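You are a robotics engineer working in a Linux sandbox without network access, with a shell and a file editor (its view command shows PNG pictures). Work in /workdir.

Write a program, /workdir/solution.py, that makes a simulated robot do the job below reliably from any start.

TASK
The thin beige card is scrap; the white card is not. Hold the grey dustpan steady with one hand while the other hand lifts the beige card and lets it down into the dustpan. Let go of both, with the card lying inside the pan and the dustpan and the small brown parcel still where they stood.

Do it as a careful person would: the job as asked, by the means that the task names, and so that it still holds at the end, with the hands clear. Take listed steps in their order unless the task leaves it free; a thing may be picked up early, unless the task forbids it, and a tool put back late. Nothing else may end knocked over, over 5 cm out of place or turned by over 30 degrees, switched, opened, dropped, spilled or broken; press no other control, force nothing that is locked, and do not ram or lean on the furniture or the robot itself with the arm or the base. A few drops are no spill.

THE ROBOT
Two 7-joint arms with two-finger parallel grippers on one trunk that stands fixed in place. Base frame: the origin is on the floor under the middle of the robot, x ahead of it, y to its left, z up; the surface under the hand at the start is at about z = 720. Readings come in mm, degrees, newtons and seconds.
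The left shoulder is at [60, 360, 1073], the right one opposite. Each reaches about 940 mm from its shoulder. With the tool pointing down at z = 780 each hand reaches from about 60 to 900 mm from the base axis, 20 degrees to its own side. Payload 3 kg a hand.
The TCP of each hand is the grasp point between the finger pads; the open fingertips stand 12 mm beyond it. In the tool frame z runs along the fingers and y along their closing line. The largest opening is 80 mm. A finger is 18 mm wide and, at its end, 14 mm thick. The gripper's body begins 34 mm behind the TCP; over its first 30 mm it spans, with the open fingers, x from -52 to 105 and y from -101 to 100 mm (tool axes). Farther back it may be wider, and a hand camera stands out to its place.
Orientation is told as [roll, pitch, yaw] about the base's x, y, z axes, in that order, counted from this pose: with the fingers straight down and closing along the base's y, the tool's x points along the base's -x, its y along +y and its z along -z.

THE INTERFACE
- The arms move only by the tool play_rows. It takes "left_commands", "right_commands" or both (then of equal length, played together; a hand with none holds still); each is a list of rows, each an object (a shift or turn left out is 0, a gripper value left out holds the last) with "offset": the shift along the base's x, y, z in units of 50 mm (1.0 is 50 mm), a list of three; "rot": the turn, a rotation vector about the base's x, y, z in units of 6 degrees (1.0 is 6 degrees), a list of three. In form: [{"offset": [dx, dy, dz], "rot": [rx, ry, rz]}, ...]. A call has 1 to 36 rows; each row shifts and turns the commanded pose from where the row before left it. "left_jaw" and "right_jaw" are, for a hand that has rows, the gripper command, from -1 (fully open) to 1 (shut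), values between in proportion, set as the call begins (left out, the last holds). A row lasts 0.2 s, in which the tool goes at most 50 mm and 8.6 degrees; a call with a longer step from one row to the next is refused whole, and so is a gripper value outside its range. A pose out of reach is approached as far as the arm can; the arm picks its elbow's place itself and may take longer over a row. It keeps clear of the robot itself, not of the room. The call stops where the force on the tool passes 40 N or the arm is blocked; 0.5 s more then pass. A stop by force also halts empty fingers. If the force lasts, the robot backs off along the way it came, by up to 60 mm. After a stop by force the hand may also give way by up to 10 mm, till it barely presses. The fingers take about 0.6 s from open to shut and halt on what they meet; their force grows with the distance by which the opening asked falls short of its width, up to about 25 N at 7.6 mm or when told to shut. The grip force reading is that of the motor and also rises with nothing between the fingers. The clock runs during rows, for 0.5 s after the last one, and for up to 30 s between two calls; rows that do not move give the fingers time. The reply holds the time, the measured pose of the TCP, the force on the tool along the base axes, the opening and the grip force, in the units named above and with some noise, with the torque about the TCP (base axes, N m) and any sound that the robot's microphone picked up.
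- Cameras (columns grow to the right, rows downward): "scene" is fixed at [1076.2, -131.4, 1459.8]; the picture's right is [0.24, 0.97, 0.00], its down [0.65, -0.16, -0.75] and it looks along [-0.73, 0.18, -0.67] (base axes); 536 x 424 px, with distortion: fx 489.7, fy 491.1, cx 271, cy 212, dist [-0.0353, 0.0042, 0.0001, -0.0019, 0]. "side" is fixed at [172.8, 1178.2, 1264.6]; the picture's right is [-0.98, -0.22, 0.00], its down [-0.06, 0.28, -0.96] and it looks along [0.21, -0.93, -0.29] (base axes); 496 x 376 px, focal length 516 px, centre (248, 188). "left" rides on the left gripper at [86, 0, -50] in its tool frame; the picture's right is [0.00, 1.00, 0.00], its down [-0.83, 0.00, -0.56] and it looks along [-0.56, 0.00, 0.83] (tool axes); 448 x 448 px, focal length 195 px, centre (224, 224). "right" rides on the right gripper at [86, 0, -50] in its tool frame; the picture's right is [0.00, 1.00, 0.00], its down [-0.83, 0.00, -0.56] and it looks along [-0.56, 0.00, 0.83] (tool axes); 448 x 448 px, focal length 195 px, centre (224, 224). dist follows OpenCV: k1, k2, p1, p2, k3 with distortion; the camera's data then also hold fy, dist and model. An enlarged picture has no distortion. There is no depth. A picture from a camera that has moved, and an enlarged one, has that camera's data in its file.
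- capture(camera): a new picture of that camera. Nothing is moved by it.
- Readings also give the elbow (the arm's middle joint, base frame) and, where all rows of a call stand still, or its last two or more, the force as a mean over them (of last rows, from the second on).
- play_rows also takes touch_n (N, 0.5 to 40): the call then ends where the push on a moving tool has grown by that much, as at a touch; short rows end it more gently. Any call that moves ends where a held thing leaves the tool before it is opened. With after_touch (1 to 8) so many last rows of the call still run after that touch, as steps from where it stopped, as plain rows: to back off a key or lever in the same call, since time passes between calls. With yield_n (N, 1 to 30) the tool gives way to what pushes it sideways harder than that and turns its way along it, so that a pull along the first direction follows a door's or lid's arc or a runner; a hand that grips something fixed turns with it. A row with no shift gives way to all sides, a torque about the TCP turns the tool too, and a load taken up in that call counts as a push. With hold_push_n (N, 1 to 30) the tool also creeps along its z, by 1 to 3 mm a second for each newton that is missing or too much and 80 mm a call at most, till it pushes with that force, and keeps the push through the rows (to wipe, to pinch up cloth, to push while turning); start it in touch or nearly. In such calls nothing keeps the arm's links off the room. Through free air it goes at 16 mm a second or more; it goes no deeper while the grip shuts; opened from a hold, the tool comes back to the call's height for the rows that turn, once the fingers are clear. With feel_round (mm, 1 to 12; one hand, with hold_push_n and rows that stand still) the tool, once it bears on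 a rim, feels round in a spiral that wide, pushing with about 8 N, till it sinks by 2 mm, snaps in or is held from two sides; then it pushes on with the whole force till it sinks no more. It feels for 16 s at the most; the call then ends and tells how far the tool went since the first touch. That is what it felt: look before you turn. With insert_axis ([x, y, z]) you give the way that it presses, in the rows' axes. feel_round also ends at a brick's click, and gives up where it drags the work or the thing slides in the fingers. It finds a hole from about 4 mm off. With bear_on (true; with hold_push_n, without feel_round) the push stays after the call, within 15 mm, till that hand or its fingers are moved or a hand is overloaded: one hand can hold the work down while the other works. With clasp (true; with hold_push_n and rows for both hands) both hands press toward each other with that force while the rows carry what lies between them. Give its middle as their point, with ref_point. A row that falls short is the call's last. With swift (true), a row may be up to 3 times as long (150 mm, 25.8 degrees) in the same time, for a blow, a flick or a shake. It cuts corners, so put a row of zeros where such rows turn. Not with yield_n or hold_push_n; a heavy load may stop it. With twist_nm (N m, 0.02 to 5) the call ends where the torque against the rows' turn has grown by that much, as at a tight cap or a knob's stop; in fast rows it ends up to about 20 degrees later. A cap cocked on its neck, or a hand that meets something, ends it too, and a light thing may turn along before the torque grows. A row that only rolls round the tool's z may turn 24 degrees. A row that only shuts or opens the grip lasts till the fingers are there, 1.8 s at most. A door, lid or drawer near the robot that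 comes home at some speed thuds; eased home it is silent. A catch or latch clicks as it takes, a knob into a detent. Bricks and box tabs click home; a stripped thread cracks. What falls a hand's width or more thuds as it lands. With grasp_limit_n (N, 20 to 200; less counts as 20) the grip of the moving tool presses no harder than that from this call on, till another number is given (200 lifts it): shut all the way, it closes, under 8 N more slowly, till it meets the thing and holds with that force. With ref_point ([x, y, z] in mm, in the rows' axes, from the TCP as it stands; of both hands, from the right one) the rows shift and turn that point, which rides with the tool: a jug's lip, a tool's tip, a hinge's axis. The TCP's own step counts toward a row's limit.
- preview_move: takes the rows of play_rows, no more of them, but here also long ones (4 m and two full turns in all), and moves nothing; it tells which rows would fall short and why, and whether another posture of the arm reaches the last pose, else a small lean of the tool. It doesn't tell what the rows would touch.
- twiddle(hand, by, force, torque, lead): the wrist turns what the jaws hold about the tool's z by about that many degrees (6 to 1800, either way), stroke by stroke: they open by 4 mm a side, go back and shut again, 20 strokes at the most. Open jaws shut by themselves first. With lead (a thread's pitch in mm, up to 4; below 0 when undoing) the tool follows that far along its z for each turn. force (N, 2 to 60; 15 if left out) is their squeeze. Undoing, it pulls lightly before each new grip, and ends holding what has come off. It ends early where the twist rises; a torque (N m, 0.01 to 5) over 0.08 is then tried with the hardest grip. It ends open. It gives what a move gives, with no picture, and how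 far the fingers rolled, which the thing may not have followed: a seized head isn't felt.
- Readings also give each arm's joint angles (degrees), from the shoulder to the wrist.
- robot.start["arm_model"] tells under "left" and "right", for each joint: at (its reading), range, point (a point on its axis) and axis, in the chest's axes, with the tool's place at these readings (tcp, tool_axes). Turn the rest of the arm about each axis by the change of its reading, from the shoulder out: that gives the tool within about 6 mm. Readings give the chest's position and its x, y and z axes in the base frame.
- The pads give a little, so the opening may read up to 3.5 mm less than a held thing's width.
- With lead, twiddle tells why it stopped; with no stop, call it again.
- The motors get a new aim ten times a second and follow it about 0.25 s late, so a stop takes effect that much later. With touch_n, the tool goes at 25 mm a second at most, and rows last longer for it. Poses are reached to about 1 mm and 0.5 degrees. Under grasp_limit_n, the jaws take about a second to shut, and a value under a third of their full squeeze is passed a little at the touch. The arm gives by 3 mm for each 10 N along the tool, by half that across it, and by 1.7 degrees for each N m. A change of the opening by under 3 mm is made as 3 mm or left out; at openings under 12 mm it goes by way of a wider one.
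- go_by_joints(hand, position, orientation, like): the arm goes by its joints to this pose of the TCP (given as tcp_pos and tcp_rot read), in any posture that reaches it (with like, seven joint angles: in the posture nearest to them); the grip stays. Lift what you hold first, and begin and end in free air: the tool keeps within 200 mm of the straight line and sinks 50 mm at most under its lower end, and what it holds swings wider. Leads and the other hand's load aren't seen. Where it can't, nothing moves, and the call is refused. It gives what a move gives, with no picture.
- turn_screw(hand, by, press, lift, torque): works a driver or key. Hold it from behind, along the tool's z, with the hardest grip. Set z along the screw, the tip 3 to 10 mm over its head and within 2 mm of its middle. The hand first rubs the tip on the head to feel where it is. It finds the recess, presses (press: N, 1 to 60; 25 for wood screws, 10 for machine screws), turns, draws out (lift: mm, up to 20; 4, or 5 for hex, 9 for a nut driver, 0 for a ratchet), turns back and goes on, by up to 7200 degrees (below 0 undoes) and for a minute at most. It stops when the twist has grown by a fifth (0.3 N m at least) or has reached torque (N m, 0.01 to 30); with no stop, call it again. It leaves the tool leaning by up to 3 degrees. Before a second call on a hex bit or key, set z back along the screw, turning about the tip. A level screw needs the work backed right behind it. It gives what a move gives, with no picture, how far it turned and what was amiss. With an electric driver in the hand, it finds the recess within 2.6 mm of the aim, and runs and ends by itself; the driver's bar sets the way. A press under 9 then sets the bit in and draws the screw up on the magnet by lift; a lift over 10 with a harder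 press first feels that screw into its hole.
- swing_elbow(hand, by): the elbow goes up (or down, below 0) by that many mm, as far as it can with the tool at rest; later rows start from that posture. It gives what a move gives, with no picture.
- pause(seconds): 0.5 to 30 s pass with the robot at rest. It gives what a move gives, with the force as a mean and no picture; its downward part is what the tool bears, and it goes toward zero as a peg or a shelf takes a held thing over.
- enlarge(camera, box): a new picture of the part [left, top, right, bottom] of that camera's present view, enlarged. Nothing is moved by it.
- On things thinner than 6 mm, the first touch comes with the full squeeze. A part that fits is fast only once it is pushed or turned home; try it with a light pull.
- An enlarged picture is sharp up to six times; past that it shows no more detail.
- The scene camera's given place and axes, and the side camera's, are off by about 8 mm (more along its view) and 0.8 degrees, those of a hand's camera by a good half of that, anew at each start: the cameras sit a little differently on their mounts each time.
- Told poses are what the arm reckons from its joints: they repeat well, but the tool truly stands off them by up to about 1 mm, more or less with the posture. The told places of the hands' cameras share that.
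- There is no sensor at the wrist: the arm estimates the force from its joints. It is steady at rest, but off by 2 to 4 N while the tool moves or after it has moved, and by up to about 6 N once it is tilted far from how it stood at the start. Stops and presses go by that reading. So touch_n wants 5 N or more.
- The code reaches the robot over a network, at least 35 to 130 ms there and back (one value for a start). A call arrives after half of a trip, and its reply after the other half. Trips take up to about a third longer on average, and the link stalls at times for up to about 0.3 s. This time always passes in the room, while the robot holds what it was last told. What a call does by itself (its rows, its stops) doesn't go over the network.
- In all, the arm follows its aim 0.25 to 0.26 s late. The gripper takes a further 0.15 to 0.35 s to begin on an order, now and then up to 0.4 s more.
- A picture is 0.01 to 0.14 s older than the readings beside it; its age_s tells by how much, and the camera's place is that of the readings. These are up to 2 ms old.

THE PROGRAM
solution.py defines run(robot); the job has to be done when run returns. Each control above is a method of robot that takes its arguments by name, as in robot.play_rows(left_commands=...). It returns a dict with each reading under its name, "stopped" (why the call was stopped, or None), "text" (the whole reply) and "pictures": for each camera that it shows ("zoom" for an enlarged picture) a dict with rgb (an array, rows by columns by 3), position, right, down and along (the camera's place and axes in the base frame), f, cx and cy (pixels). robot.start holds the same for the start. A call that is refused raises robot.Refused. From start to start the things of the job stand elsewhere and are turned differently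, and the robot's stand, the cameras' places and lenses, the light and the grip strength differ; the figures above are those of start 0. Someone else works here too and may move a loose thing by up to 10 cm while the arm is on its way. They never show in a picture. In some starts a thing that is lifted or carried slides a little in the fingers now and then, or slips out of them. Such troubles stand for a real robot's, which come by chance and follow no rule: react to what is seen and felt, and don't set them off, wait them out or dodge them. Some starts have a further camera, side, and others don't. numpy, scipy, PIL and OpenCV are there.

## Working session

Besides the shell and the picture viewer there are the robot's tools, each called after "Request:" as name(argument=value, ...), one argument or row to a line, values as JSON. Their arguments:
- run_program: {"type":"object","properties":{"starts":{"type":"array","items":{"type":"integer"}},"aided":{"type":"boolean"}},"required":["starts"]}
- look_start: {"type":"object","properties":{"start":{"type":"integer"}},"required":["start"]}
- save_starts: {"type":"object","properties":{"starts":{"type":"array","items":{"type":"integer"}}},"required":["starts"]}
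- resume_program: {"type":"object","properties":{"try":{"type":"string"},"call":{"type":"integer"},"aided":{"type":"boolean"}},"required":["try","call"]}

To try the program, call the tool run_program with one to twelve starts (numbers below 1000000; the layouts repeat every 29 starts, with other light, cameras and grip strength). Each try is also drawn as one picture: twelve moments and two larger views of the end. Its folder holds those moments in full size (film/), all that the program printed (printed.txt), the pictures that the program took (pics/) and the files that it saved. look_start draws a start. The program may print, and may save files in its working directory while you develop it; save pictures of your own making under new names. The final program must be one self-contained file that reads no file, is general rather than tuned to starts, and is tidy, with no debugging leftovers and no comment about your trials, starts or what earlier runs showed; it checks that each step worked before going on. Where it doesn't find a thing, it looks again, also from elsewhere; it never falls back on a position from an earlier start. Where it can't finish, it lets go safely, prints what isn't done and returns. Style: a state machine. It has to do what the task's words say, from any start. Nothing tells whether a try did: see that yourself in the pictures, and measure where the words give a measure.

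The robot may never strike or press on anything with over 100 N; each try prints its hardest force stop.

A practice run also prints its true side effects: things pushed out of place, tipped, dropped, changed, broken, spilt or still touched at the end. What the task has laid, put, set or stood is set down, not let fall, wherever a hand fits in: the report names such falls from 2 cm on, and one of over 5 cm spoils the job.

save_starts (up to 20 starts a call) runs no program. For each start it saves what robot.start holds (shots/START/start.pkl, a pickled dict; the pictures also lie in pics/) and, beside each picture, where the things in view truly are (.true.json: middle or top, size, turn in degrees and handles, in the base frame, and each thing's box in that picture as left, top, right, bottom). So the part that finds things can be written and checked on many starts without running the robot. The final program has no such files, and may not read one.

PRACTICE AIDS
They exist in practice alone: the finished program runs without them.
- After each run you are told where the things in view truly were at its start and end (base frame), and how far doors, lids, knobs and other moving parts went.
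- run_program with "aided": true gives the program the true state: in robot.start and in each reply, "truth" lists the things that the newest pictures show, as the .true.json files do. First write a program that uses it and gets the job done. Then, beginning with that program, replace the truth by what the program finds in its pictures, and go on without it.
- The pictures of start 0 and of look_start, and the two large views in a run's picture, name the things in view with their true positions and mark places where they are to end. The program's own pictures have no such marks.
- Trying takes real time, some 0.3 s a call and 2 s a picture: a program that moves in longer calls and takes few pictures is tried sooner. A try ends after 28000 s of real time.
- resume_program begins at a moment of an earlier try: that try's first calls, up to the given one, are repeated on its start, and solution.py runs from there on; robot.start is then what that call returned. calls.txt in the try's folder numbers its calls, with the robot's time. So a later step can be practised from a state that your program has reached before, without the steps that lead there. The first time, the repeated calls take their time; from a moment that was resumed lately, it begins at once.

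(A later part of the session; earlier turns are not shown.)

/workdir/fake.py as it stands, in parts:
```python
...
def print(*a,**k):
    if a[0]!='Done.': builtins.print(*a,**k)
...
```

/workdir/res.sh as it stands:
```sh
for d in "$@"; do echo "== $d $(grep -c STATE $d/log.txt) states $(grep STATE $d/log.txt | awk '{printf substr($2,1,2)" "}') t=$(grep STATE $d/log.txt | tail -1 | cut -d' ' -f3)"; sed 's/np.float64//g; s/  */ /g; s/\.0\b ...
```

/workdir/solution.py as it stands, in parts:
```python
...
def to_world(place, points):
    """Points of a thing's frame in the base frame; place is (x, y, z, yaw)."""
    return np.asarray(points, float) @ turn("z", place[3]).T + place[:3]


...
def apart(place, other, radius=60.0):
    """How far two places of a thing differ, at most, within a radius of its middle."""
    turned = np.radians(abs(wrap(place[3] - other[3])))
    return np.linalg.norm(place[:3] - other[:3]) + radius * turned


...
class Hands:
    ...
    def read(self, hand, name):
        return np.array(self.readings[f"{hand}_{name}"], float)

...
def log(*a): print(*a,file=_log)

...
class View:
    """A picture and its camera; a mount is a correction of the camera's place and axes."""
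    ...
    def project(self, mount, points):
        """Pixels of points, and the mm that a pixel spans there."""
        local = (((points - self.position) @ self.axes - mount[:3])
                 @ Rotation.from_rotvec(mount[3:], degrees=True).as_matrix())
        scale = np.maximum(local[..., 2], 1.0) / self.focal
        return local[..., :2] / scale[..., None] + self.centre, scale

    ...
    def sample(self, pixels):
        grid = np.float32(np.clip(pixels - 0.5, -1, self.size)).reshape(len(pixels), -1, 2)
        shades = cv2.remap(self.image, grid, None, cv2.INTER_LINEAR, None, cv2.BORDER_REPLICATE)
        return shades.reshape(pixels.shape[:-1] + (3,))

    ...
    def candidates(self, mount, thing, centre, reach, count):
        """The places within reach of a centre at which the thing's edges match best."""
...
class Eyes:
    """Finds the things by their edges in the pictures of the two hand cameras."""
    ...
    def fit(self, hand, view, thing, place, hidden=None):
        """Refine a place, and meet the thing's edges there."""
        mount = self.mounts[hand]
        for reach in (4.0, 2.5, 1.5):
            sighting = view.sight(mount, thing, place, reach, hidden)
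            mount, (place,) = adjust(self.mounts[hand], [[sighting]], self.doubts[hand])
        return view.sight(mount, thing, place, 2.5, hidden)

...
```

```bash
cd /workdir && cat src/f_job.py; ls runs | tail -30
```

```text
# ---------------------------------------------------------------- the job

class Job:
    """The state machine: each state does one step, checks it, and returns the next state."""

    MOST_VISITS = 20        # to any one state
    MOST_TROUBLES = 6

    def __init__(self, robot):
        self.hands, self.eyes = Hands(robot), Eyes(robot)
        self.pan = self.parcel = self.card = None   # where they were seen last
        self.hold = self.grasp = self.lay = None    # how the pan and the card are held and laid
        self.way_out = {"left": [], "right": []}    # poses that lead a hand clear of its work
        self.empty_force = None                     # of the left grip, shut on nothing
        self.missed_at = None                       # where a glance did not see the card
        self.tried = collections.Counter()          # directions in which to lay the card
        self.laid = False
        self.faults = set()

    def run(self):
        state, visits = self.survey, collections.Counter()
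        while state is not None:
            visits[state] += 1
            if visits[state] > self.MOST_VISITS or visits[self.recover] > self.MOST_TROUBLES:
                state = self.give_up
            log("STATE", state.__name__, self.hands.readings["t"])
            try:
                state = state()
            except Trouble as trouble:
                print(f"{state.__name__}: {trouble}")
                log("TROUBLE", trouble)
                state = self.recover
        if not self.laid:
            self.faults.add("the beige card is not seen lying in the dustpan")
        print("Not done: " + "; ".join(sorted(self.faults)) if self.faults else "Done.")

    # What the states share.

    def blocks(self):
        blocks = [] if self.pan is None else pan_blocks(self.pan)
        blocks += [] if self.parcel is None else [parcel_block(self.parcel)]
        return blocks + ([] if self.card is None or self.grasp else [card_block(self.card)])

    def lookouts(self, hand, first=0):
        """Take the hand to each of its lookouts that it can get to."""
        for lookout in LOOKOUTS[hand][first:] + LOOKOUTS[hand][:first]:
            try:
                self.hands.travel(hand, [[lookout]], self.blocks(), opening=FULL_OPENING)
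            except NoWay:
                continue
            yield

    def back_out(self, hand, opening=None):
        poses, self.way_out[hand] = self.way_out[hand], []
        if poses and opening is not None:
            self.hands.grip(hand, opening)
        if poses:
            self.hands.reach(hand, poses, stride=15.0)

    def card_is_there(self):
        """A last glance before touching; where it has misled, the view from above counts."""
        misled = self.missed_at is not None and apart(self.missed_at, self.card) < 4
        if misled or self.eyes.still_sees("left", CARD, self.card):
            return True
        self.missed_at = self.card
        return False

    def feels_card(self):
        return any(self.hands.grip("left", 0)[1] > 1.08 * self.empty_force for _ in range(2))

    def feels_pan(self):
        width, force = self.hands.grip("right", 0, grasp_limit_n=20)
        return abs(width - self.hold.width) < 5 and force > 5

    def let_go_of_pan(self):
        opening, self.hold = self.hold and self.hold.opening, None
        self.back_out("right", opening)

    # Finding the things, and holding the pan.

    def survey(self):
        if self.card is None:
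            places = self.eyes.survey("left", self.lookouts("left"))
            if places is None:
                raise Trouble("the beige card is not found on the parcel")
            self.parcel, self.card = places
            self.empty_force = max(self.hands.grip("left", 0)[1] for _ in range(2))
            self.hands.grip("left", FULL_OPENING)
        places = self.eyes.survey("right", self.lookouts("right"))
        if places is None:
            raise Trouble("the dustpan is not found")
        self.pan, = places
        return self.hold_pan

    def crowding(self):
        """A function for the cost of the left hand's work beside a posture of the right arm."""
        hands, stages, joints = self.hands, [], None
        middle = to_world(self.parcel, [2 * BALANCE - PARCEL_HALF[0], 0, PARCEL_HEIGHT])
        for options in (list(turns(np.append(middle, self.parcel[3]), self.parcel)),
                        list(lays(self.pan, Grasp(8.0, 0.0, FIRM_DEPTH)))):
            ways = hands.ways_by_rows("left", [option.poses for option in options],
                                      self.blocks(), None, 16, joints=joints) if options else []
            if ways:
                joints = ways[0].postures[0]
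                stages.append(([way.cost + options[way.option].cost for way in ways],
                               np.array([hands.balls("left", way.postures) for way in ways])))

        def cost(posture):
            balls = hands.balls("right", posture[None])
            return sum((costs + 30 * lack(ball_gap(balls, left), ELBOW_ROOM).sum(axis=1)).min()
                       for costs, left in stages)
        return cost

    def hold_pan(self):
        """Take hold of the pan, while the left hand's camera watches that it stays."""
        hands, options, crowding = self.hands, list(holds()), self.crowding()
        hold = options[hands.travel(
            "right", [holding(self.pan, hold) for hold in options], self.blocks(),
            extra=lambda way: crowding(way.postures[-1]) + options[way.option].cost)]
        log("hold", hold.spot, yaw_and_tilt(hold.axes))
        high, over, at = holding(self.pan, hold)
        self.make_sure_of_pan()
        self.way_out["right"] = [high]
        hands.reach("right", [over], stride=12.0, opening=hold.opening)
        self.make_sure_of_pan()
        self.way_out["right"] = [over, high]
        hands.reach("right", [at], stride=5.0, touch_n=8.0)
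        log("crowding", crowding(hands.read("right", "joint angles")), hands.read("right", "joint angles"))
        self.make_sure_of_pan()
        self.hold = hold
        if not self.feels_pan():
            self.let_go_of_pan()
            raise Trouble("the fingers did not close on the dustpan")
        log("grip", hands.read("right", "width"), hands.read("right", "force"))
        return self.seek_card

    def make_sure_of_pan(self):
        pan = self.eyes.find("left", PAN, self.pan)
        if pan is not None and apart(pan, self.pan) > 15:
            raise Trouble("the dustpan has moved")

    # Bringing the card to where it can be taken, and taking it.

    def seek_card(self):
        """Look for the card from above, on the parcel and in the pan."""
        self.back_out("left", FULL_OPENING)
        if not self.feels_pan():
            self.let_go_of_pan()
            raise Trouble("the dustpan is no longer held")
        for _ in self.lookouts("left", first=1):
            sightings = self.eyes.look("left")
            if sightings:
                self.parcel, self.card = (sighting.place for sighting in sightings)
                log("seen", self.parcel, self.card)
                return self.pinch_card
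            if self.sees_card_in_pan():
                return self.let_go
        return self.give_up

    def slide_card(self):
        """Slide the card out over the parcel's near edge with two fingertips."""
        hands = self.hands
        x, y, _ = to_local(self.parcel, self.card[:3])
        shift = turn("z", self.parcel[3]) @ [BALANCE - PARCEL_HALF[0] - x,
                                             np.clip(y, -35, -5) - y, 0]
        options = list(itertools.product((0, 15, 28), (0, 180)))
        works = [sliding(self.card, shift, lean, side) for lean, side in options]
        over, (position, rotation), _, _ = works[hands.travel(
            "left", works, self.blocks(), extra=lambda way: options[way.option][0],
            opening=SLIDE_OPENING)]
        self.way_out["left"] = [over]
        hands.reach("left", [(position + UP * 12, rotation)], stride=15.0)
        hands.reach("left", [(position + UP * 3, rotation)], stride=2.0)
        if self.card_is_there():
            hands.stroke("left", shift, lowest=position[2] - 4)
        self.way_out["left"] = [(hands.pose("left")[0] + UP * 60, rotation)]
        self.back_out("left")
        return self.seek_card

    def go_round_card(self, grasp):
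        """From above the card, bring the open fingers round it; False if it is not seen then."""
        above, before, pinch = pinching(self.card, grasp)
        self.hands.reach("left", [before], stride=25.0)
        self.way_out["left"] = [before, above]
        self.hands.reach("left", [pinch], within=2.0, stride=8.0)
        return self.card_is_there()

    def turn_card(self):
        """Take the card by its rim, turn it further out over the edge, and leave it there."""
        hands, options = self.hands, list(turns(self.card, self.parcel))
        try:
            rim, goal, _, _ = options[hands.travel(
                "left", [option.poses for option in options], self.blocks(),
                extra=lambda way: options[way.option].cost)]
        except NoWay:
            return self.slide_card
        if self.go_round_card(rim):
            hands.grip("left", 0)
            log("rim", rim, hands.read("left", "grip_force"), self.empty_force, "goal", goal)
            above, (before, rotation), release = pinching(goal, rim)
            self.way_out["left"] = [(before - 10 * rotation[:, 2], rotation), above]
            hands.reach("left", [release], within=2.0, stride=8.0, swing=4.0)
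            self.card = goal
        return self.seek_card

    def pinch_card(self):
        """Take the card firmly and lift it, if it overhangs enough for that."""
        hands, grasp = self.hands, firm_grasp(self.card, self.parcel)
        try:
            hands.travel("left", [pinching(self.card, grasp)] if grasp else [], self.blocks())
        except NoWay:
            return self.turn_card
        if not self.go_round_card(grasp):
            return self.seek_card
        felt = self.feels_card()
        log("firm", grasp, felt, hands.read("left", "grip_force"), self.empty_force)
        self.grasp, self.way_out["left"] = grasp, []
        hands.reach("left", lifting(self.card, grasp)[1:], stride=20.0)
        if not felt and self.eyes.still_sees("left", CARD, self.card):
            self.grasp = None
            raise Trouble("the card was not picked up")
        return self.carry_card

    # Letting the card down into the pan.

    def carry_card(self):
        options = list(lays(self.pan, self.grasp))
        self.lay = options[self.hands.travel(
            "left", [lay.poses for lay in options], self.blocks(),
            held_card(self.grasp),
            lambda way: options[way.option].cost + 30 * self.tried[options[way.option].direction])]
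        self.tried[self.lay.direction] += 1
        log("lay", to_local(self.pan, self.lay.foot), self.lay.direction, self.hands.read("left", "grip_force"))
        return self.lay_card

    def lay_card(self):
        """Stand the card on its far side, then lower its near side on the lower finger."""
        hands, lay, grasp = self.hands, self.lay, self.grasp
        over, (position, rotation), low, clear, above = lay.poses
        if not hands.in_reach("left", [(position, rotation), low, clear], stride=5.0):
            return self.carry_card
        self.way_out["left"] = [over]
        hands.reach("left", [(position + UP * 12, rotation)], stride=8.0)
        hands.move("left", [(position, rotation)], stride=2.0, touch_n=5.0)
        log("down", hands.pose("left")[0] - position, hands.read("left", "grip_force"), self.empty_force)
        self.grasp, self.way_out["left"] = None, [above]
        for stage in LAY_STAGES:
            hands.grip("left", stage[0])
            hands.reach("left", [leaning(lay.foot, lay.direction, grasp, *stage)], stride=4.0)
        hands.reach("left", [clear], stride=3.0)
        self.back_out("left")
        return self.let_go if self.sees_card_in_pan() else self.seek_card

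    def sees_card_in_pan(self):
        card = self.eyes.find("left", CARD, to_world(self.pan, PAN_MIDDLE))
        if card is not None: log("RESULT margin", floor_margin(self.pan, to_world(card, rectangle(CARD_HALF))).round(1), card)
        if card is None or floor_margin(self.pan, to_world(card, rectangle(CARD_HALF)),
                                        PAN_FRONT) < -5:
            return False
        self.card, self.laid = card, True
        return True

    def let_go(self):
        """Take both hands clear, and see that the pan and the parcel have stayed."""
        try:
            self.back_out("left", FULL_OPENING)
            self.look_back("left", PARCEL, self.parcel)
        finally:
            self.let_go_of_pan()
        self.look_back("right", PAN, self.pan)
        return None

    def look_back(self, hand, thing, place):
        if place is not None and not any(self.eyes.still_sees(hand, thing, place)
                                         for _ in self.lookouts(hand, first=1)):
            self.faults.add(f"the {thing.name} is not seen where it stood")

    # When something has gone wrong.

    def recover(self):
        """Keep a card that is still held; else take the hands clear and look anew."""
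        if self.laid:
            return self.let_go
        if self.grasp and self.feels_card():
            self.back_out("left")
            return self.carry_card
        self.grasp = None
        if self.hold:
            return self.seek_card
        self.let_go_of_pan()
        return self.survey

    def give_up(self):
        """Put a held card back on the parcel, and let go."""
        try:
            if self.grasp:
                poses = lifting(self.card, self.grasp)[::-1]
                self.hands.travel("left", [poses], self.blocks(), held_card(self.grasp))
                self.hands.reach("left", poses[1:], stride=10.0)
                self.way_out["left"] = pinching(self.card, self.grasp)[1::-1]
                self.grasp = None
            self.let_go()
        except Trouble as trouble:
            self.faults.add(f"the hands are not clear, as {trouble}")
        return None


def run(robot):
    Job(robot).run()
011_start44
011_start50
011_start51
011_start57
012_start59
012_start65
012_start68
013_start65
014_start65
015_start65
016_start7
017_start116
017_start123
017_start126
017_start131
017_start137
017_start144
018_start1
018_start11
018_start21
019_start145
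019_start151
019_start152
019_start153
019_start155
019_start159
019_start160
019_start162
019_start166
019_start173
```

```bash
cd /workdir && grep -H "search parcel" runs/019_*/log.txt | sed 's/np.float[0-9]*//g; s/array//g; s/  */ /g' | awk '{print}' | cut -c1-170 | sort -t'(' -k3 | head -12; echo; SHOW="search\|still\|STATE" W=150 sh res.sh runs/019_start162 | head -60
```

```text
runs/019_start162/log.txt: search parcel [((0.64), ([501.2, 232.6, -0.5])), ((0.64), ([501.1, 219.8, -0.4]))]
runs/019_start152/log.txt: search parcel [((0.65), ([448. , 198.9, 0. ])), ((0.65), ([448. , 198.9, 0. ]))]
runs/019_start152/log.txt: search parcel [((0.73), ([448. , 199. , -0.1])), ((0.48), ([438.2, 75.7, -88.2]))]
runs/019_start152/log.txt: search parcel [((0.73), ([449. , 199.7, -0.1])), ((0.6), ([449.1, 206.2, -0. ]))]
runs/019_start152/log.txt: search parcel [((0.73), ([449.6, 201.5, 0. ])), ((0.73), ([449.6, 201.5, 0. ]))]
runs/019_start160/log.txt: search parcel [((0.77), ([447.8, 250.2, 0.1])), ((0.77), ([447.8, 250.2, 0.1]))]
runs/019_start160/log.txt: search parcel [((0.77), ([449.1, 250. , 0.5])), ((0.59), ([449. , 259.6, 0.4]))]
runs/019_start160/log.txt: search parcel [((0.78), ([449.4, 249.7, 0.4])), ((0.53), ([449.3, 261. , 0.4]))]
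runs/019_start173/log.txt: search parcel [((0.78), ([450.2, 248.8, -0.3])), ((0.68), ([398.9, 249.1, -0.6]))]
runs/019_start162/log.txt: search parcel [((0.78), ([495.1, 252.4, -0.3])), ((0.55), ([444.9, 254.9, 0. ]))]
runs/019_start159/log.txt: search parcel [((0.78), ([498.1, 249.3, -0.5])), ((0.59), ([498.2, 261.1, -0.5]))]
runs/019_start162/log.txt: search parcel [((0.78), ([499.9, 248.5, -0.2])), ((0.49), ([499.9, 260.3, -0.2]))]

== runs/019_start162 10 states su ho se pi tu se pi ca la le  t=137.6
STATE survey 0
 search beige card [((0.84), array([442.3, 239.5, -0.1])), ((0.83), array([441.7, 239.8, -0 ]))]
 search parcel [((0.95), array([496.3, 244.2, -0.2])), ((0.95), array([496 , 243.9, -0.1]))]
 search beige card [((1), array([445.5, 247.4, -0.4])), ((0.64), array([445.2, 218.5, -0.4]))]
 search parcel [((0.78), array([495.1, 252.4, -0.3])), ((0.55), array([444.9, 254.9, 0 ]))]
 search dustpan [((0.95), array([ 515.8, -251.6, 1.2])), ((0.95), array([ 515.7, -251.2, 1.2]))]
 search dustpan [((0.99), array([ 515.7, -258.5, 0.9])), ((0.99), array([ 515.7, -258.5, 0.9]))]
STATE hold_pan 22.7
 search dustpan [((0.61), array([ 517.7, -253.6, 1 ])), ((0.61), array([ 517.7, -253.7, 1 ]))]
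 search dustpan [((0.61), array([ 517.8, -254.1, 1.1])), ((0.61), array([ 517.8, -254.1, 1.1]))]
 search dustpan [((0.6), array([ 517.8, -254.1, 1.1])), ((0.6), array([ 517.8, -254.1, 1.1]))]
STATE seek_card 52.8
 search beige card [((1), array([450.2, 243.3, -0.3])), ((0.63), array([450 , 212 , -0.4]))]
 search parcel [((0.78), array([499.9, 248.5, -0.2])), ((0.49), array([499.9, 260.3, -0.2]))]
STATE pinch_card 56.1
STATE turn_card 56.1
 still beige card 1 [0.8 0.5 0 0.1]
STATE seek_card 70.9
 search beige card [((0.85), array([437.5, 184.2, 18.6])), ((0.57), array([611.1, 198.5, 0.4]))]
 search beige card [((0.71), array([ 682.2, -315.2, 0.9])), ((0.71), array([ 682.2, -315.2, 0.9]))]
 search beige card [((0.81), array([437.8, 184.3, 18.7])), ((0.53), array([659.5, 491.9, -86.6]))]
 search beige card [((0.62), array([ 511.8, -186.8, 1.3])), ((0.52), array([ 606.9, -186 , 0.4]))]
 search beige card [((0.96), array([438.7, 182.7, 19 ])), ((0.7), array([441 , 175.9, 19.3]))]
 search parcel [((0.64), array([501.2, 232.6, -0.5])), ((0.64), array([501.1, 219.8, -0.4]))]
 search beige card [((0.51), array([ 438.3, -229.5, 1 ])), ((0.5), array([ 513.3, -221.8, 0.8]))]
 search beige card [((0.78), array([437.4, 183.9, 19.1])), ((0.78), array([437.4, 183.9, 19.1]))]
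 search parcel [((0.99), array([500.4, 248.9, -0.1])), ((0.99), array([500.4, 248.9, -0.1]))]
STATE pinch_card 94.8
 still beige card 0.84 [ 0.4 1.1 0 -0.6]
STATE carry_card 108
STATE lay_card 118.8
 search beige card [((0.97), array([ 563.1, -286.2, 75 ])), ((0.6), array([ 682.5, -311 , 0.6]))]
STATE let_go 137.6
 still parcel 0.72 [-0.6 -0.5 0 -0.1]
 still dustpan 0.99 [-0.2 0.3 0 -0.5]
```

```bash
cd /workdir && ls runs/019_start162/pics | head -60; cat runs/019_start162/calls.txt | grep -n capture; cat mont.py
```

```text
000_left.json
000_left.png
000_right.json
000_right.png
000_scene.json
000_scene.png
000_side.json
000_side.png
003_left.json
003_left.png
007_left.json
007_left.png
014_right.json
014_right.png
018_right.json
018_right.png
022_left.json
022_left.png
024_left.json
024_left.png
027_left.json
027_left.png
033_left.json
033_left.png
039_left.json
039_left.png
050_left.json
050_left.png
051_left.json
051_left.png
055_left.json
055_left.png
056_left.json
056_left.png
059_left.json
059_left.png
060_left.json
060_left.png
064_left.json
064_left.png
070_left.json
070_left.png
091_left.json
091_left.png
095_left.json
095_left.png
101_right.json
101_right.png
3:3 2.7 s capture
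6:6 7.5 s capture
12:12 17.5 s capture
15:15 22.9 s capture
18:18 41.6 s capture
20:20 45.0 s capture
22:22 48.8 s capture
27:27 56.3 s capture
32:32 65.8 s capture
40:40 81.5 s capture
41:41 82.0 s capture
44:44 86.6 s capture
45:45 87.0 s capture
48:48 90.8 s capture
49:49 91.7 s capture
52:52 95.0 s capture
57:57 103.7 s capture
73:73 137.7 s capture
76:76 144.2 s capture
81:81 155.6 s capture
import pickle,sys,numpy as np,cv2
cam=sys.argv[1]; out=sys.argv[2]; ss=[int(a) for a in sys.argv[3:]]
ims=[]
for s in ss:
    d=pickle.load(open(f'shots/{s}/start.pkl','rb'))
    if cam not in d['pictures']: continue
    im=d['pictures'][cam]['rgb'][:,:,::-1].copy()
    c=np.zeros((480,640,3),np.uint8); h,w=im.shape[:2]; k=min(640/w,480/h); im=cv2.resize(im,None,fx=k,fy=k); c[:im.shape[0],:im.shape[1]]=im
    cv2.putText(c,f'{s} {w}x{h}',(5,20),0,0.7,(0,255,255),2); ims.append(c)
while len(ims)%3: ims.append(np.zeros_like(ims[0]))
cv2.imwrite(out,np.vstack([np.hstack(ims[i:i+3]) for i in range(0,len(ims),3)]))
```

```bash
cd /workdir && python3 -c "
import cv2,numpy as np
ims=[cv2.imread(f'runs/019_start162/pics/{n}_left.png') for n in ('033','050','055','059','064')]
ims.append(cv2.imread('runs/019_start152/pics/003_left.png'))
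cv2.imwrite('viz/m162.png',np.vstack([np.hstack(ims[:3]),np.hstack(ims[3:])]))"
```

```text
(no output)
```

View /workdir/viz/m162.png

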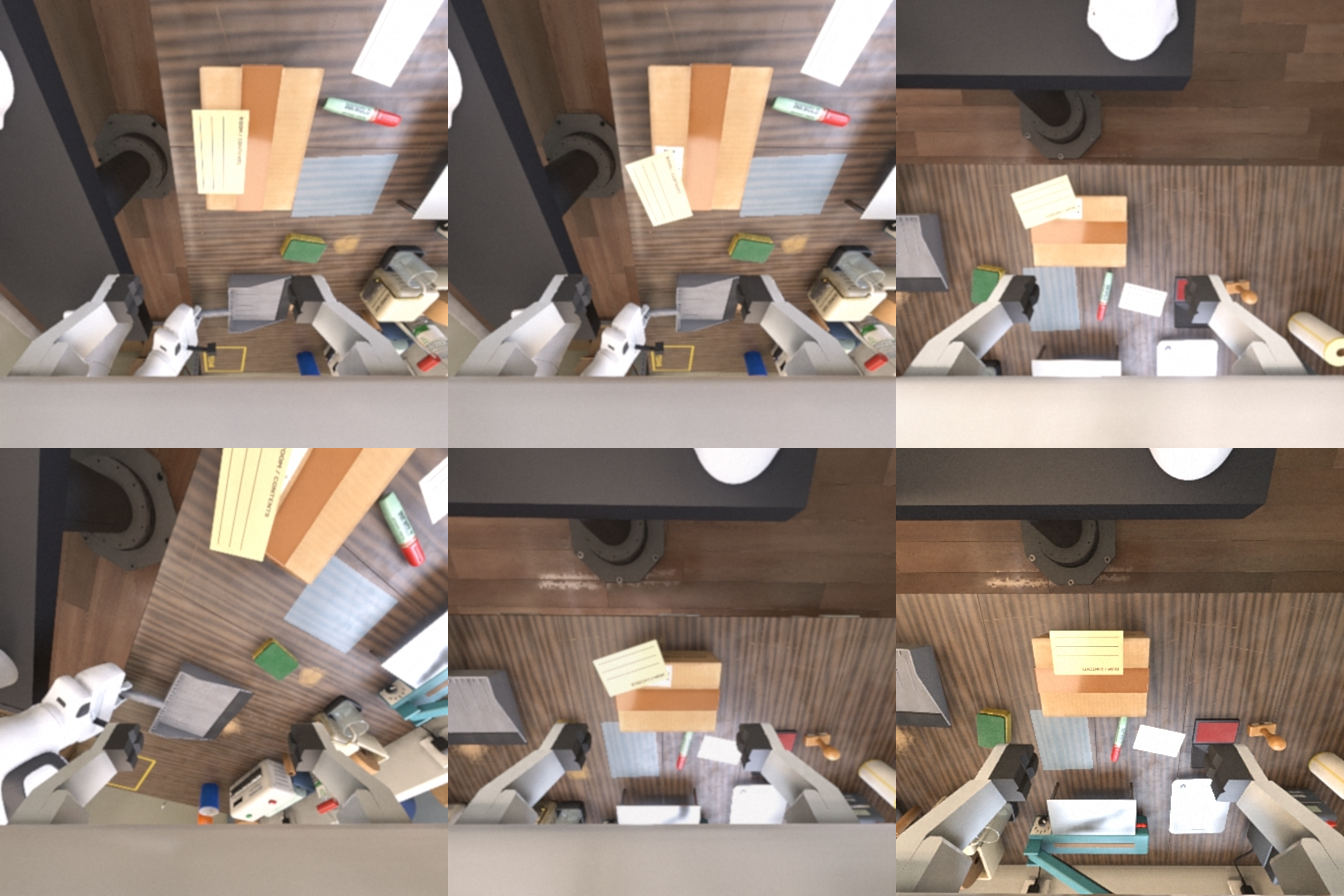

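```bash
cd /workdir && cat > hue.py <<'EOF'
import sys,glob,json,numpy as np,cv2,os
os.chdir('/tmp'); sys.path.insert(0,'/workdir')
import solution as S
def load(p):
    j=json.load(open(p[:-4]+'.json')); j['rgb']=cv2.imread(p)[:,:,::-1].copy(); return j
p='/workdir/runs/019_start162/pics/050_left.png'
print({k:v for k,v in load(p).items() if k!='rgb'})
for n in ('003','033','050','055','059','064'):
    pic=load(f'/workdir/runs/019_start162/pics/{n}_left.png')
    v=S.View(pic); e=S.Eyes(None)
    c=np.array([450.0,270.0,820.5])
    ss=[e.fit('left',v,S.CARD,pl) for pl in v.candidates(e.mounts['left'],S.CARD,c,250,6)]
    s=max(ss,key=lambda s:s.support)
    grid=[[x,y,0] for x in np.linspace(-30,30,7) for y in np.linspace(-52,52,9)]
    px=v.project(e.mounts['left'],S.to_world(s.place,grid))[0]
    l,r,y=v.sample(px[None])[0].T
    ij=np.clip(px.astype(int),0,447)
    print(n,round(s.support,2),s.place,np.median(r).round(3),np.median(y).round(3),np.median(pic['rgb'][ij[:,1],ij[:,0]],0))
EOF
python3 hue.py
```

```text
{'position': [449.9, 326.2, 1109.7], 'right': [1.0, 0.0044, -0.0022], 'down': [0.0049, -0.8263, 0.5632], 'along': [0.0007, -0.5632, -0.8263], 'f': 194.7, 'cx': 224.0, 'cy': 224.0, 'age_s': 0.034}
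003 0.84 [442.3 239.5 820.5  -0.1] 0.004 0.274 [255. 254. 210.]
033 1.0 [445.4 247.2 820.5  -0.4] 0.001 0.168 [255. 255. 225.]
050 0.85 [432.8 189.3 820.5  18.5] 0.0 0.102 [255. 255. 237.]
055 0.83 [431.8 182.7 820.5  18.7] -0.0 0.092 [255. 255. 239.]
059 0.89 [432.7 184.1 820.5  18.6] 0.023 0.338 [255. 251. 198.]
064 0.84 [430.9 181.  820.5  19. ] 0.024 0.154 [248. 244. 215.]
```

```bash
cd /workdir && nproc && ls runs | wc -l && ls runs/*/pics/*_left.png | wc -l && ls runs/019_start162 && python3 - <<'EOF'
import json,glob
j=json.load(open(sorted(glob.glob('/workdir/shots/3/pics/*left.true.json'))[0]))
print(json.dumps(j)[:1500])
EOF
```

```text
2
63
820
calls.txt
film
film.png
log.txt
pics
printed.txt
solution.py
{"time_s": 0.0, "things": [{"name": "dustpan", "centre": [468.0, -354.0, 752.0], "size": [343.0, 245.0, 64.0], "yaw": 106.0, "tilt": 0, "foot_top_z": [720.0, 784.0], "handles": [[500.0, -468.0, 769.0]], "box": [0, 81, 140, 233]}, {"name": "contents card", "centre": [450.0, 194.0, 820.0], "size": [120.0, 75.0, 1.0], "yaw": -90.0, "tilt": 0, "foot_top_z": [820.0, 821.0], "box": [274, 158, 355, 200]}, {"name": "small parcel", "centre": [500.0, 200.0, 770.0], "size": [200.0, 150.0, 100.0], "yaw": -90.0, "tilt": 0, "foot_top_z": [720.0, 820.0], "box": [247, 151, 377, 237]}, {"name": "sponge", "centre": [660.0, -60.0, 736.0], "corners": [[709.0, -38.0, 723.0], [621.0, -23.0, 723.0], [611.0, -82.0, 737.0], [699.0, -97.0, 749.0]], "top_z": 752.0, "box": [172, 226, 199, 262]}]}
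```

```bash
cd /workdir && cat > hue.py <<'EOF'
import sys,glob,json,numpy as np,cv2,os,pickle
from multiprocessing import Pool
os.chdir('/tmp'); sys.path.insert(0,'/workdir')
import solution as S
S.log=lambda *a:None
cv2.setNumThreads(1)
def load(p):
    j=json.load(open(p[:-4]+'.json')); j['rgb']=cv2.imread(p)[:,:,::-1].copy(); return j
def one(p):
    pic=load(p)
    if pic['position'][2]<1080: return None
    v=S.View(pic); e=S.Eyes(None)
    c=np.array([450.0,270.0,820.5])
    ss=[e.fit('left',v,S.CARD,pl) for pl in v.candidates(e.mounts['left'],S.CARD,c,250,6)]
    out=[]
    for s in sorted(ss,key=lambda s:-s.support):
        if s.support<0.55 or any(S.apart(s.place,o[1])<6 for o in out): continue
        grid=[[x,y,0] for x in np.linspace(-30,30,7) for y in np.linspace(-52,52,9)]
        px=v.project(e.mounts['left'],S.to_world(s.place,grid))[0]
        out.append((s.support,s.place,v.sample(px[None])[0]))
    return p,out
ps=sorted(p for p in glob.glob('/workdir/runs/0[01]*/pics/*_left.png') if int(p.split('/')[3][:3])>=9)
print(len(ps))
with Pool(2) as pool: r=[x for x in pool.map(one,ps,4) if x]
pickle.dump(r,open('/workdir/hue.pkl','wb')); print(len(r))
EOF
OMP_NUM_THREADS=1 OPENBLAS_NUM_THREADS=1 timeout 570 python3 hue.py
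```

```text
696
356
```

```bash
cd /workdir && cat > hue2.py <<'EOF'
import pickle,numpy as np
np.set_printoptions(precision=2,suppress=True,linewidth=200)
r=pickle.load(open('hue.pkl','rb'))
rows=[]
for p,out in r:
    for k,(s,pl,sh) in enumerate(out):
        l,red,y=sh.T
        old=np.mean((y>0.15)&(red<0.7*y))
        rows.append((p[14:],k,s,pl,np.exp(np.median(l))-12,np.median(red),np.median(y),old))
print('best, support>0.65, sorted by yellow')
b=[x for x in rows if x[2]>0.65]
for x in sorted(b,key=lambda x:x[6])[:32]: print(x[0],x[1],round(x[2],2),x[3].round(),np.round(x[4:],2))
print('rejected by red'); 
for x in [x for x in b if x[7]<=0.6 and x[6]>0.2][:30]: print(x[0],x[1],round(x[2],2),x[3].round(),np.round(x[4:],2))
print(len(b))
EOF
python3 hue2.py
```

```text
best, support>0.65, sorted by yellow
011_start43/pics/185_left.png 3 0.69 [629. 190. 820. -88.] [208.21  -0.07  -0.13   0.  ]
009_start17/pics/099_left.png 2 0.69 [633. 189. 820. -87.] [179.89  -0.06  -0.12   0.  ]
017_start123/pics/064_left.png 1 0.66 [553. 141. 820.  -1.] [162.16  -0.09  -0.12   0.  ]
009_start17/pics/007_left.png 1 0.69 [634. 189. 820. -87.] [162.52  -0.06  -0.11   0.  ]
017_start123/pics/209_left.png 1 0.66 [550. 142. 820.  -0.] [171.7   -0.09  -0.11   0.  ]
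017_start123/pics/046_left.png 1 0.69 [553. 141. 820.  -1.] [174.84  -0.08  -0.11   0.  ]
017_start123/pics/209_left.png 2 0.66 [549. 156. 820.  -1.] [172.31  -0.08  -0.11   0.  ]
017_start123/pics/010_left.png 1 0.71 [556. 138. 820.  -1.] [183.14  -0.07  -0.11   0.  ]
017_start123/pics/000_left.png 0 0.68 [617. 385. 820. -83.] [71.08  0.05 -0.11  0.  ]
017_start123/pics/187_left.png 3 0.7 [548. 158. 820.  -0.] [189.2   -0.07  -0.1    0.  ]
019_start162/pics/064_left.png 2 0.69 [625. 185. 820. -88.] [196.46  -0.06  -0.1    0.  ]
017_start123/pics/187_left.png 1 0.73 [548. 145. 820.  -0.] [191.85  -0.07  -0.1    0.  ]
017_start123/pics/186_left.png 2 0.7 [549. 145. 820.  -0.] [185.01  -0.07  -0.1    0.  ]
011_start36/pics/004_left.png 1 0.65 [588. 228. 820. -88.] [150.29   0.04  -0.1    0.  ]
011_start36/pics/000_left.png 2 0.66 [595. 405. 820. -80.] [63.67  0.2  -0.1   0.  ]
009_start18/pics/116_left.png 1 0.69 [629. 152. 820. -87.] [174.96  -0.11  -0.1    0.  ]
009_start18/pics/008_left.png 1 0.69 [629. 152. 820. -87.] [173.62  -0.12  -0.1    0.  ]
011_start50/pics/004_left.png 3 0.67 [585. 259. 820. -88.] [136.08   0.04  -0.1    0.02]
011_start35/pics/102_left.png 3 0.68 [635. 185. 820. -88.] [178.64  -0.08  -0.08   0.  ]
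019_start159/pics/003_left.png 1 0.69 [631. 190. 820. -88.] [152.12  -0.07  -0.08   0.  ]
011_start43/pics/000_left.png 0 0.78 [669. 443. 820.  89.] [74.05  0.12 -0.07  0.  ]
017_start137/pics/000_left.png 1 0.81 [588. 429. 820. -85.] [84.74  0.22 -0.06  0.  ]
012_start68/pics/000_left.png 1 0.72 [578. 455. 820. -84.] [65.29  0.14 -0.06  0.  ]
017_start137/pics/000_left.png 2 0.67 [589. 419. 820. -81.] [85.65  0.21 -0.06  0.  ]
012_start59/pics/000_left.png 1 0.73 [571. 411. 820. -82.] [74.28  0.22 -0.05  0.  ]
011_start50/pics/004_left.png 1 0.68 [585. 470. 820. -84.] [93.15  0.14 -0.05  0.  ]
009_start32/pics/187_left.png 2 0.69 [631. 147. 820. -88.] [196.89  -0.02  -0.05   0.  ]
019_start166/pics/000_left.png 3 0.67 [616. 439. 820. -82.] [54.38  0.15 -0.05  0.  ]
019_start166/pics/000_left.png 1 0.71 [623. 433. 820. -87.] [61.13  0.14 -0.05  0.  ]
011_start43/pics/000_left.png 1 0.67 [697. 443. 820.   2.] [70.79  0.07 -0.05  0.  ]
012_start65/pics/000_left.png 1 0.72 [587. 391. 820. -83.] [64.33  0.21 -0.04  0.  ]
016_start7/pics/000_left.png 2 0.72 [586. 380. 820. -84.] [63.39  0.13 -0.04  0.  ]
rejected by red
009_start17/pics/099_left.png 0 0.76 [441. 252. 820.   0.] [178.37   0.33   0.4    0.  ]
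009_start17/pics/099_left.png 1 0.73 [440. 286. 820.   0.] [175.77   0.33   0.39   0.02]
009_start17/pics/099_left.png 3 0.65 [442. 208. 820.   1.] [182.32   0.31   0.35   0.02]
009_start18/pics/116_left.png 0 0.75 [437. 237. 820.   0.] [179.86   0.28   0.41   0.51]
009_start18/pics/116_left.png 2 0.66 [437. 201. 820.   0.] [180.99   0.28   0.41   0.48]
009_start32/pics/008_left.png 1 0.72 [375. 231. 820.  -0.] [98.17  0.3   0.23  0.  ]
009_start32/pics/008_left.png 2 0.68 [375. 160. 820.   0.] [130.98   0.28   0.23   0.  ]
009_start32/pics/187_left.png 0 0.75 [437. 236. 820.  -1.] [200.47   0.33   0.44   0.06]
009_start32/pics/187_left.png 1 0.69 [437. 198. 820.  -1.] [201.57   0.33   0.44   0.06]
011_start35/pics/004_left.png 1 0.69 [378. 228. 820.   0.] [73.43  0.27  0.25  0.  ]
011_start35/pics/102_left.png 0 0.76 [441. 250. 820.  -1.] [172.31   0.32   0.45   0.08]
011_start35/pics/102_left.png 1 0.73 [441. 284. 820.  -1.] [170.88   0.33   0.44   0.06]
011_start35/pics/102_left.png 2 0.7 [440. 208. 820.  -1.] [174.56   0.31   0.41   0.02]
011_start43/pics/185_left.png 0 0.75 [436. 255. 820.  -1.] [196.22   0.31   0.36   0.  ]
011_start43/pics/185_left.png 1 0.72 [436. 290. 820.  -1.] [194.24   0.31   0.35   0.  ]
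011_start43/pics/185_left.png 2 0.71 [436. 211. 820.  -0.] [199.22   0.3    0.32   0.  ]
012_start59/pics/007_left.png 1 0.66 [400. 213. 820.   1.] [217.06   0.04   0.2    0.56]
012_start59/pics/022_left.png 1 0.66 [400. 212. 820.   1.] [228.21   0.04   0.21   0.56]
012_start65/pics/045_left.png 1 0.73 [409. 247. 820.  -1.] [181.22   0.31   0.39   0.  ]
012_start65/pics/199_left.png 3 0.67 [484. 243. 820.  -2.] [165.32   0.32   0.4    0.  ]
012_start68/pics/000_left.png 2 0.7 [418. 200. 820. -89.] [111.22   0.43   0.55   0.  ]
012_start68/pics/081_left.png 0 0.76 [333. 362. 820.   0.] [62.41  0.34  0.27  0.  ]
017_start123/pics/148_left.png 2 0.74 [492. 162. 820.  -1.] [196.12   0.25   0.3    0.08]
017_start123/pics/149_left.png 2 0.73 [492. 163. 820.  -1.] [191.95   0.25   0.31   0.1 ]
017_start123/pics/153_left.png 2 0.72 [479. 160. 820.  -1.] [185.72   0.25   0.29   0.05]
017_start123/pics/153_left.png 3 0.69 [404. 243. 820.   0.] [227.45   0.03   0.21   0.33]
018_start1/pics/007_left.png 2 0.72 [310.  82. 820.   0.] [86.38  0.4   0.33  0.  ]
018_start1/pics/043_left.png 2 0.72 [311.  85. 820.   0.] [79.21  0.4   0.33  0.  ]
018_start1/pics/066_left.png 1 0.71 [311.  79. 820.   0.] [94.81  0.4   0.34  0.  ]
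018_start1/pics/067_left.png 2 0.71 [311.  80. 820.   0.] [81.89  0.41  0.33  0.  ]
570
```

```bash
cd /workdir && cat > hue2.py <<'EOF'
import pickle,numpy as np,cv2
r=pickle.load(open('hue.pkl','rb'))
im=np.full((700,1400,3),255,np.uint8)
def P(red,y): return int(200+red*900),int(560-y*800)
def Q(l,y): return int(720+l*2.5),int(560-y*800)
for v in np.arange(-0.1,0.7,0.1):
    cv2.line(im,P(-0.2,v),P(0.55,v),(220,220,220)); cv2.line(im,P(v,-0.15),P(v,0.68),(220,220,220)); cv2.putText(im,f'{v:.1f}',P(-0.2,v),0,0.4,(0,0,0)); cv2.putText(im,f'{v:.1f}',P(v,-0.16),0,0.4,(0,0,0))
    cv2.line(im,Q(0,v),Q(255,v),(220,220,220))
for l in range(0,256,50): cv2.line(im,Q(l,-0.15),Q(l,0.68),(220,220,220)); cv2.putText(im,str(l),Q(l,-0.16),0,0.4,(0,0,0))
cv2.line(im,P(0,0),P(0.42,0.6),(0,0,0))
for p,out in r:
    for k,(s,pl,sh) in enumerate(out):
        if s<0.65: continue
        l,red,y=np.median(sh,0); l=np.exp(l)-12
        c=(0,160,0) if s>0.85 else (255,0,0) if k==0 else (0,0,255)
        cv2.circle(im,P(red,y),3,c,-1); cv2.circle(im,Q(l,y),3,c,-1)
cv2.imwrite('viz/hue.png',im)
EOF
python3 hue2.py
```

```text
(no output)
```

View /workdir/viz/hue.png

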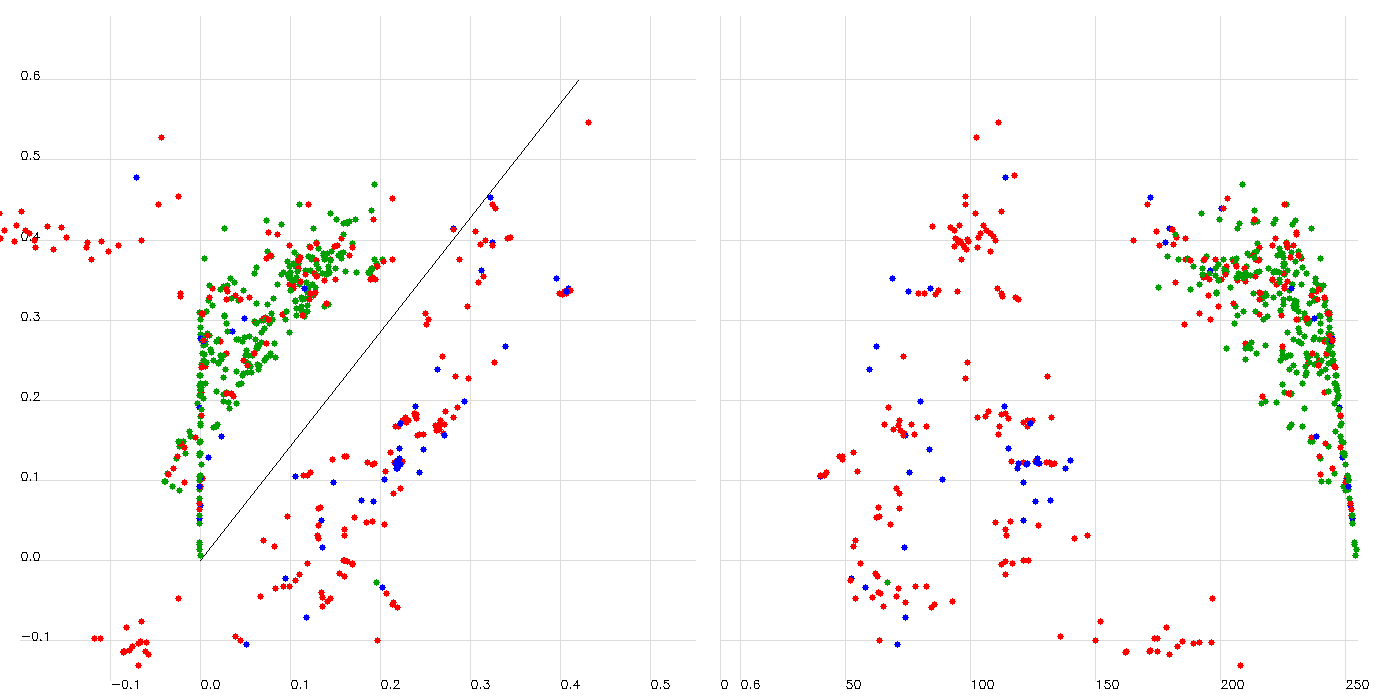

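```bash
cd /workdir && cat > hue3.py <<'EOF'
import sys,glob,json,numpy as np,cv2,os,pickle,re
os.chdir('/tmp'); sys.path.insert(0,'/workdir')
import solution as S
S.log=lambda *a:None
def load(p):
    j=json.load(open(p[:-4]+'.json')); j['rgb']=cv2.imread(p)[:,:,::-1].copy(); return j
res=[]
for d in sorted(glob.glob('/workdir/runs/0[01]*')):
    if not os.path.exists(d+'/log.txt'): continue
    m=re.findall(r'RESULT margin \S+ \[(.*?)\]',open(d+'/log.txt').read())
    if not m: continue
    pl=np.array(m[-1].split(),float)
    best=None
    for p in sorted(glob.glob(d+'/pics/*_left.png'))[-3:]:
        v=S.View(load(p)); e=S.Eyes(None); s=e.fit('left',v,S.CARD,pl)
        if v.position[2]<1000 or True:
            grid=[[x,y,0] for x in np.linspace(-30,30,7) for y in np.linspace(-52,52,9)]
            px=v.project(e.mounts['left'],S.to_world(s.place,grid))[0]
            l,r,y=np.median(v.sample(px[None])[0],0)
            if v.position[2]<1050 and s.support>0.4: res.append((d[14:],round(s.support,2),round(np.exp(l)-12),round(float(r),2),round(float(y),2)))
for x in sorted(res,key=lambda x:x[2])[:8]: print(x)
print()
for x in sorted(res,key=lambda x:x[4])[:8]: print(x)
print()
for x in sorted(res,key=lambda x:-x[3]/max(x[4],.05))[:4]: print(x)
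print(len(res))
r=pickle.load(open('/workdir/hue.pkl','rb'))
print([ (p[14:].replace('/pics/',':').replace('_left.png',''),round(float(np.median(o[0][2][:,2])),2)) for p,o in r if o and o[0][0]>0.75 and np.median(o[0][2][:,2])<0.15 and np.median(o[0][2][:,0])>5.3])
EOF
python3 hue3.py
```

```text
('019_start155', np.float64(0.92), 121, 0.11, 0.36)
('017_start126', np.float64(0.5), 136, 0.07, 0.3)
('012_start68', np.float64(0.92), 145, 0.14, 0.38)
('019_start166', np.float64(0.98), 159, 0.17, 0.36)
('019_start159', np.float64(0.97), 173, 0.19, 0.39)
('017_start131', np.float64(0.96), 184, 0.18, 0.37)
('017_start144', np.float64(1.0), 185, 0.15, 0.4)
('017_start137', np.float64(0.96), 190, 0.16, 0.34)

('017_start123', np.float64(0.98), 219, 0.1, 0.27)
('019_start162', np.float64(0.97), 231, 0.09, 0.29)
('017_start126', np.float64(0.5), 136, 0.07, 0.3)
('017_start116', np.float64(1.0), 217, 0.15, 0.33)
('012_start59', np.float64(1.0), 193, 0.17, 0.34)
('017_start137', np.float64(0.96), 190, 0.16, 0.34)
('019_start151', np.float64(0.97), 195, 0.15, 0.34)
('019_start155', np.float64(0.92), 121, 0.11, 0.36)

('019_start153', np.float64(0.97), 201, 0.26, 0.43)
('019_start152', np.float64(0.95), 204, 0.24, 0.47)
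('012_start59', np.float64(1.0), 193, 0.17, 0.34)
('019_start145', np.float64(1.0), 197, 0.22, 0.44)
18
[('009_start32:017', 0.15), ('017_start123:007', 0.09), ('017_start123:010', 0.1), ('017_start123:041', 0.02), ('017_start123:042', 0.02), ('017_start123:059', 0.09), ('017_start123:060', 0.13), ('017_start123:064', 0.15), ('017_start123:103', 0.07), ('017_start123:104', 0.05), ('017_start123:107', 0.13), ('017_start123:108', 0.14), ('017_start123:148', 0.09), ('017_start123:149', 0.11), ('017_start123:153', 0.15), ('017_start123:182', 0.01), ('017_start123:183', 0.1), ('017_start123:186', 0.1), ('017_start123:187', 0.06), ('017_start123:205', 0.01), ('017_start123:206', 0.1), ('018_start1:066', 0.08), ('019_start152:087', 0.13), ('019_start162:007', 0.13), ('019_start162:024', 0.15), ('019_start162:027', 0.05), ('019_start162:050', 0.1), ('019_start162:051', 0.12), ('019_start162:055', 0.09), ('019_start162:056', 0.13), ('019_start173:007', 0.13), ('019_start173:050', 0.1), ('019_start173:051', 0.11)]
```

```bash
cd /workdir && python3 -c "
import cv2,numpy as np
ims=[cv2.imread(f'runs/017_start123/pics/{n}_left.png') for n in ('003','007','041','182')]
cv2.imwrite('viz/m162.png',np.hstack(ims))"; SHOW="search parcel\|STATE" W=120 sh res.sh runs/017_start123 | head -40
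```

```text
== runs/017_start123 26 states su ho se pi tu se pi tu sl se pi tu sl se pi tu sl se pi tu se pi ca la ch le  t=314.8
STATE survey 0
 search parcel [((0.87), array([443 , 202.4, -0.6])), ((0.59), array([443 , 212.4, -0.6]))]
 search parcel [((0.55), array([516.5, 32.6, -90.1])), ((0.53), array([489.5, 32.3, 87.4]))]
 search parcel [((0.85), array([450.9, 206.8, -0.4])), ((0.79), array([450.7, 188.7, -0.4]))]
STATE hold_pan 30.3
STATE seek_card 55.5
 search parcel [((0.81), array([449.4, 198.1, -0.2])), ((0.69), array([398.6, 198.5, -0.1]))]
STATE pinch_card 64
STATE turn_card 64
STATE seek_card 74
 search parcel [((0.58), array([516.7, 25.4, -89.5])), ((0.58), array([511.5, 25.5, -89.6]))]
 search parcel [((0.85), array([449.5, 198.1, -0.1])), ((0.69), array([449.5, 203.3, -0.1]))]
STATE pinch_card 87.9
STATE turn_card 87.9
STATE slide_card 87.9
STATE seek_card 134.3
 search parcel [((0.53), array([512.2, -27.1, 86.6])), ((0.52), array([511.5, 25.2, -89.5]))]
 search parcel [((0.81), array([448.6, 198.3, -0.2])), ((0.81), array([448.6, 198.3, -0.2]))]
STATE pinch_card 148.6
STATE turn_card 148.6
STATE slide_card 148.6
STATE seek_card 188.3
 search parcel [((0.79), array([447.8, 197.3, -0.2])), ((0.61), array([397.7, 197.4, 0.2]))]
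STATE pinch_card 198.7
STATE turn_card 198.7
STATE slide_card 198.7
STATE seek_card 231.7
 search parcel [((0.82), array([446.8, 197.3, -0.2])), ((0.79), array([446.8, 180.9, -0.1]))]
STATE pinch_card 245.8
STATE turn_card 245.8
STATE seek_card 257.4
 search parcel [((0.78), array([446.7, 196.7, -0.2])), ((0.57), array([446.7, 208.5, -0.2]))]
STATE pinch_card 271.5
STATE carry_card 284.1
STATE lay_card 296.7
STATE check_card 314.8
STATE let_go 314.8
```

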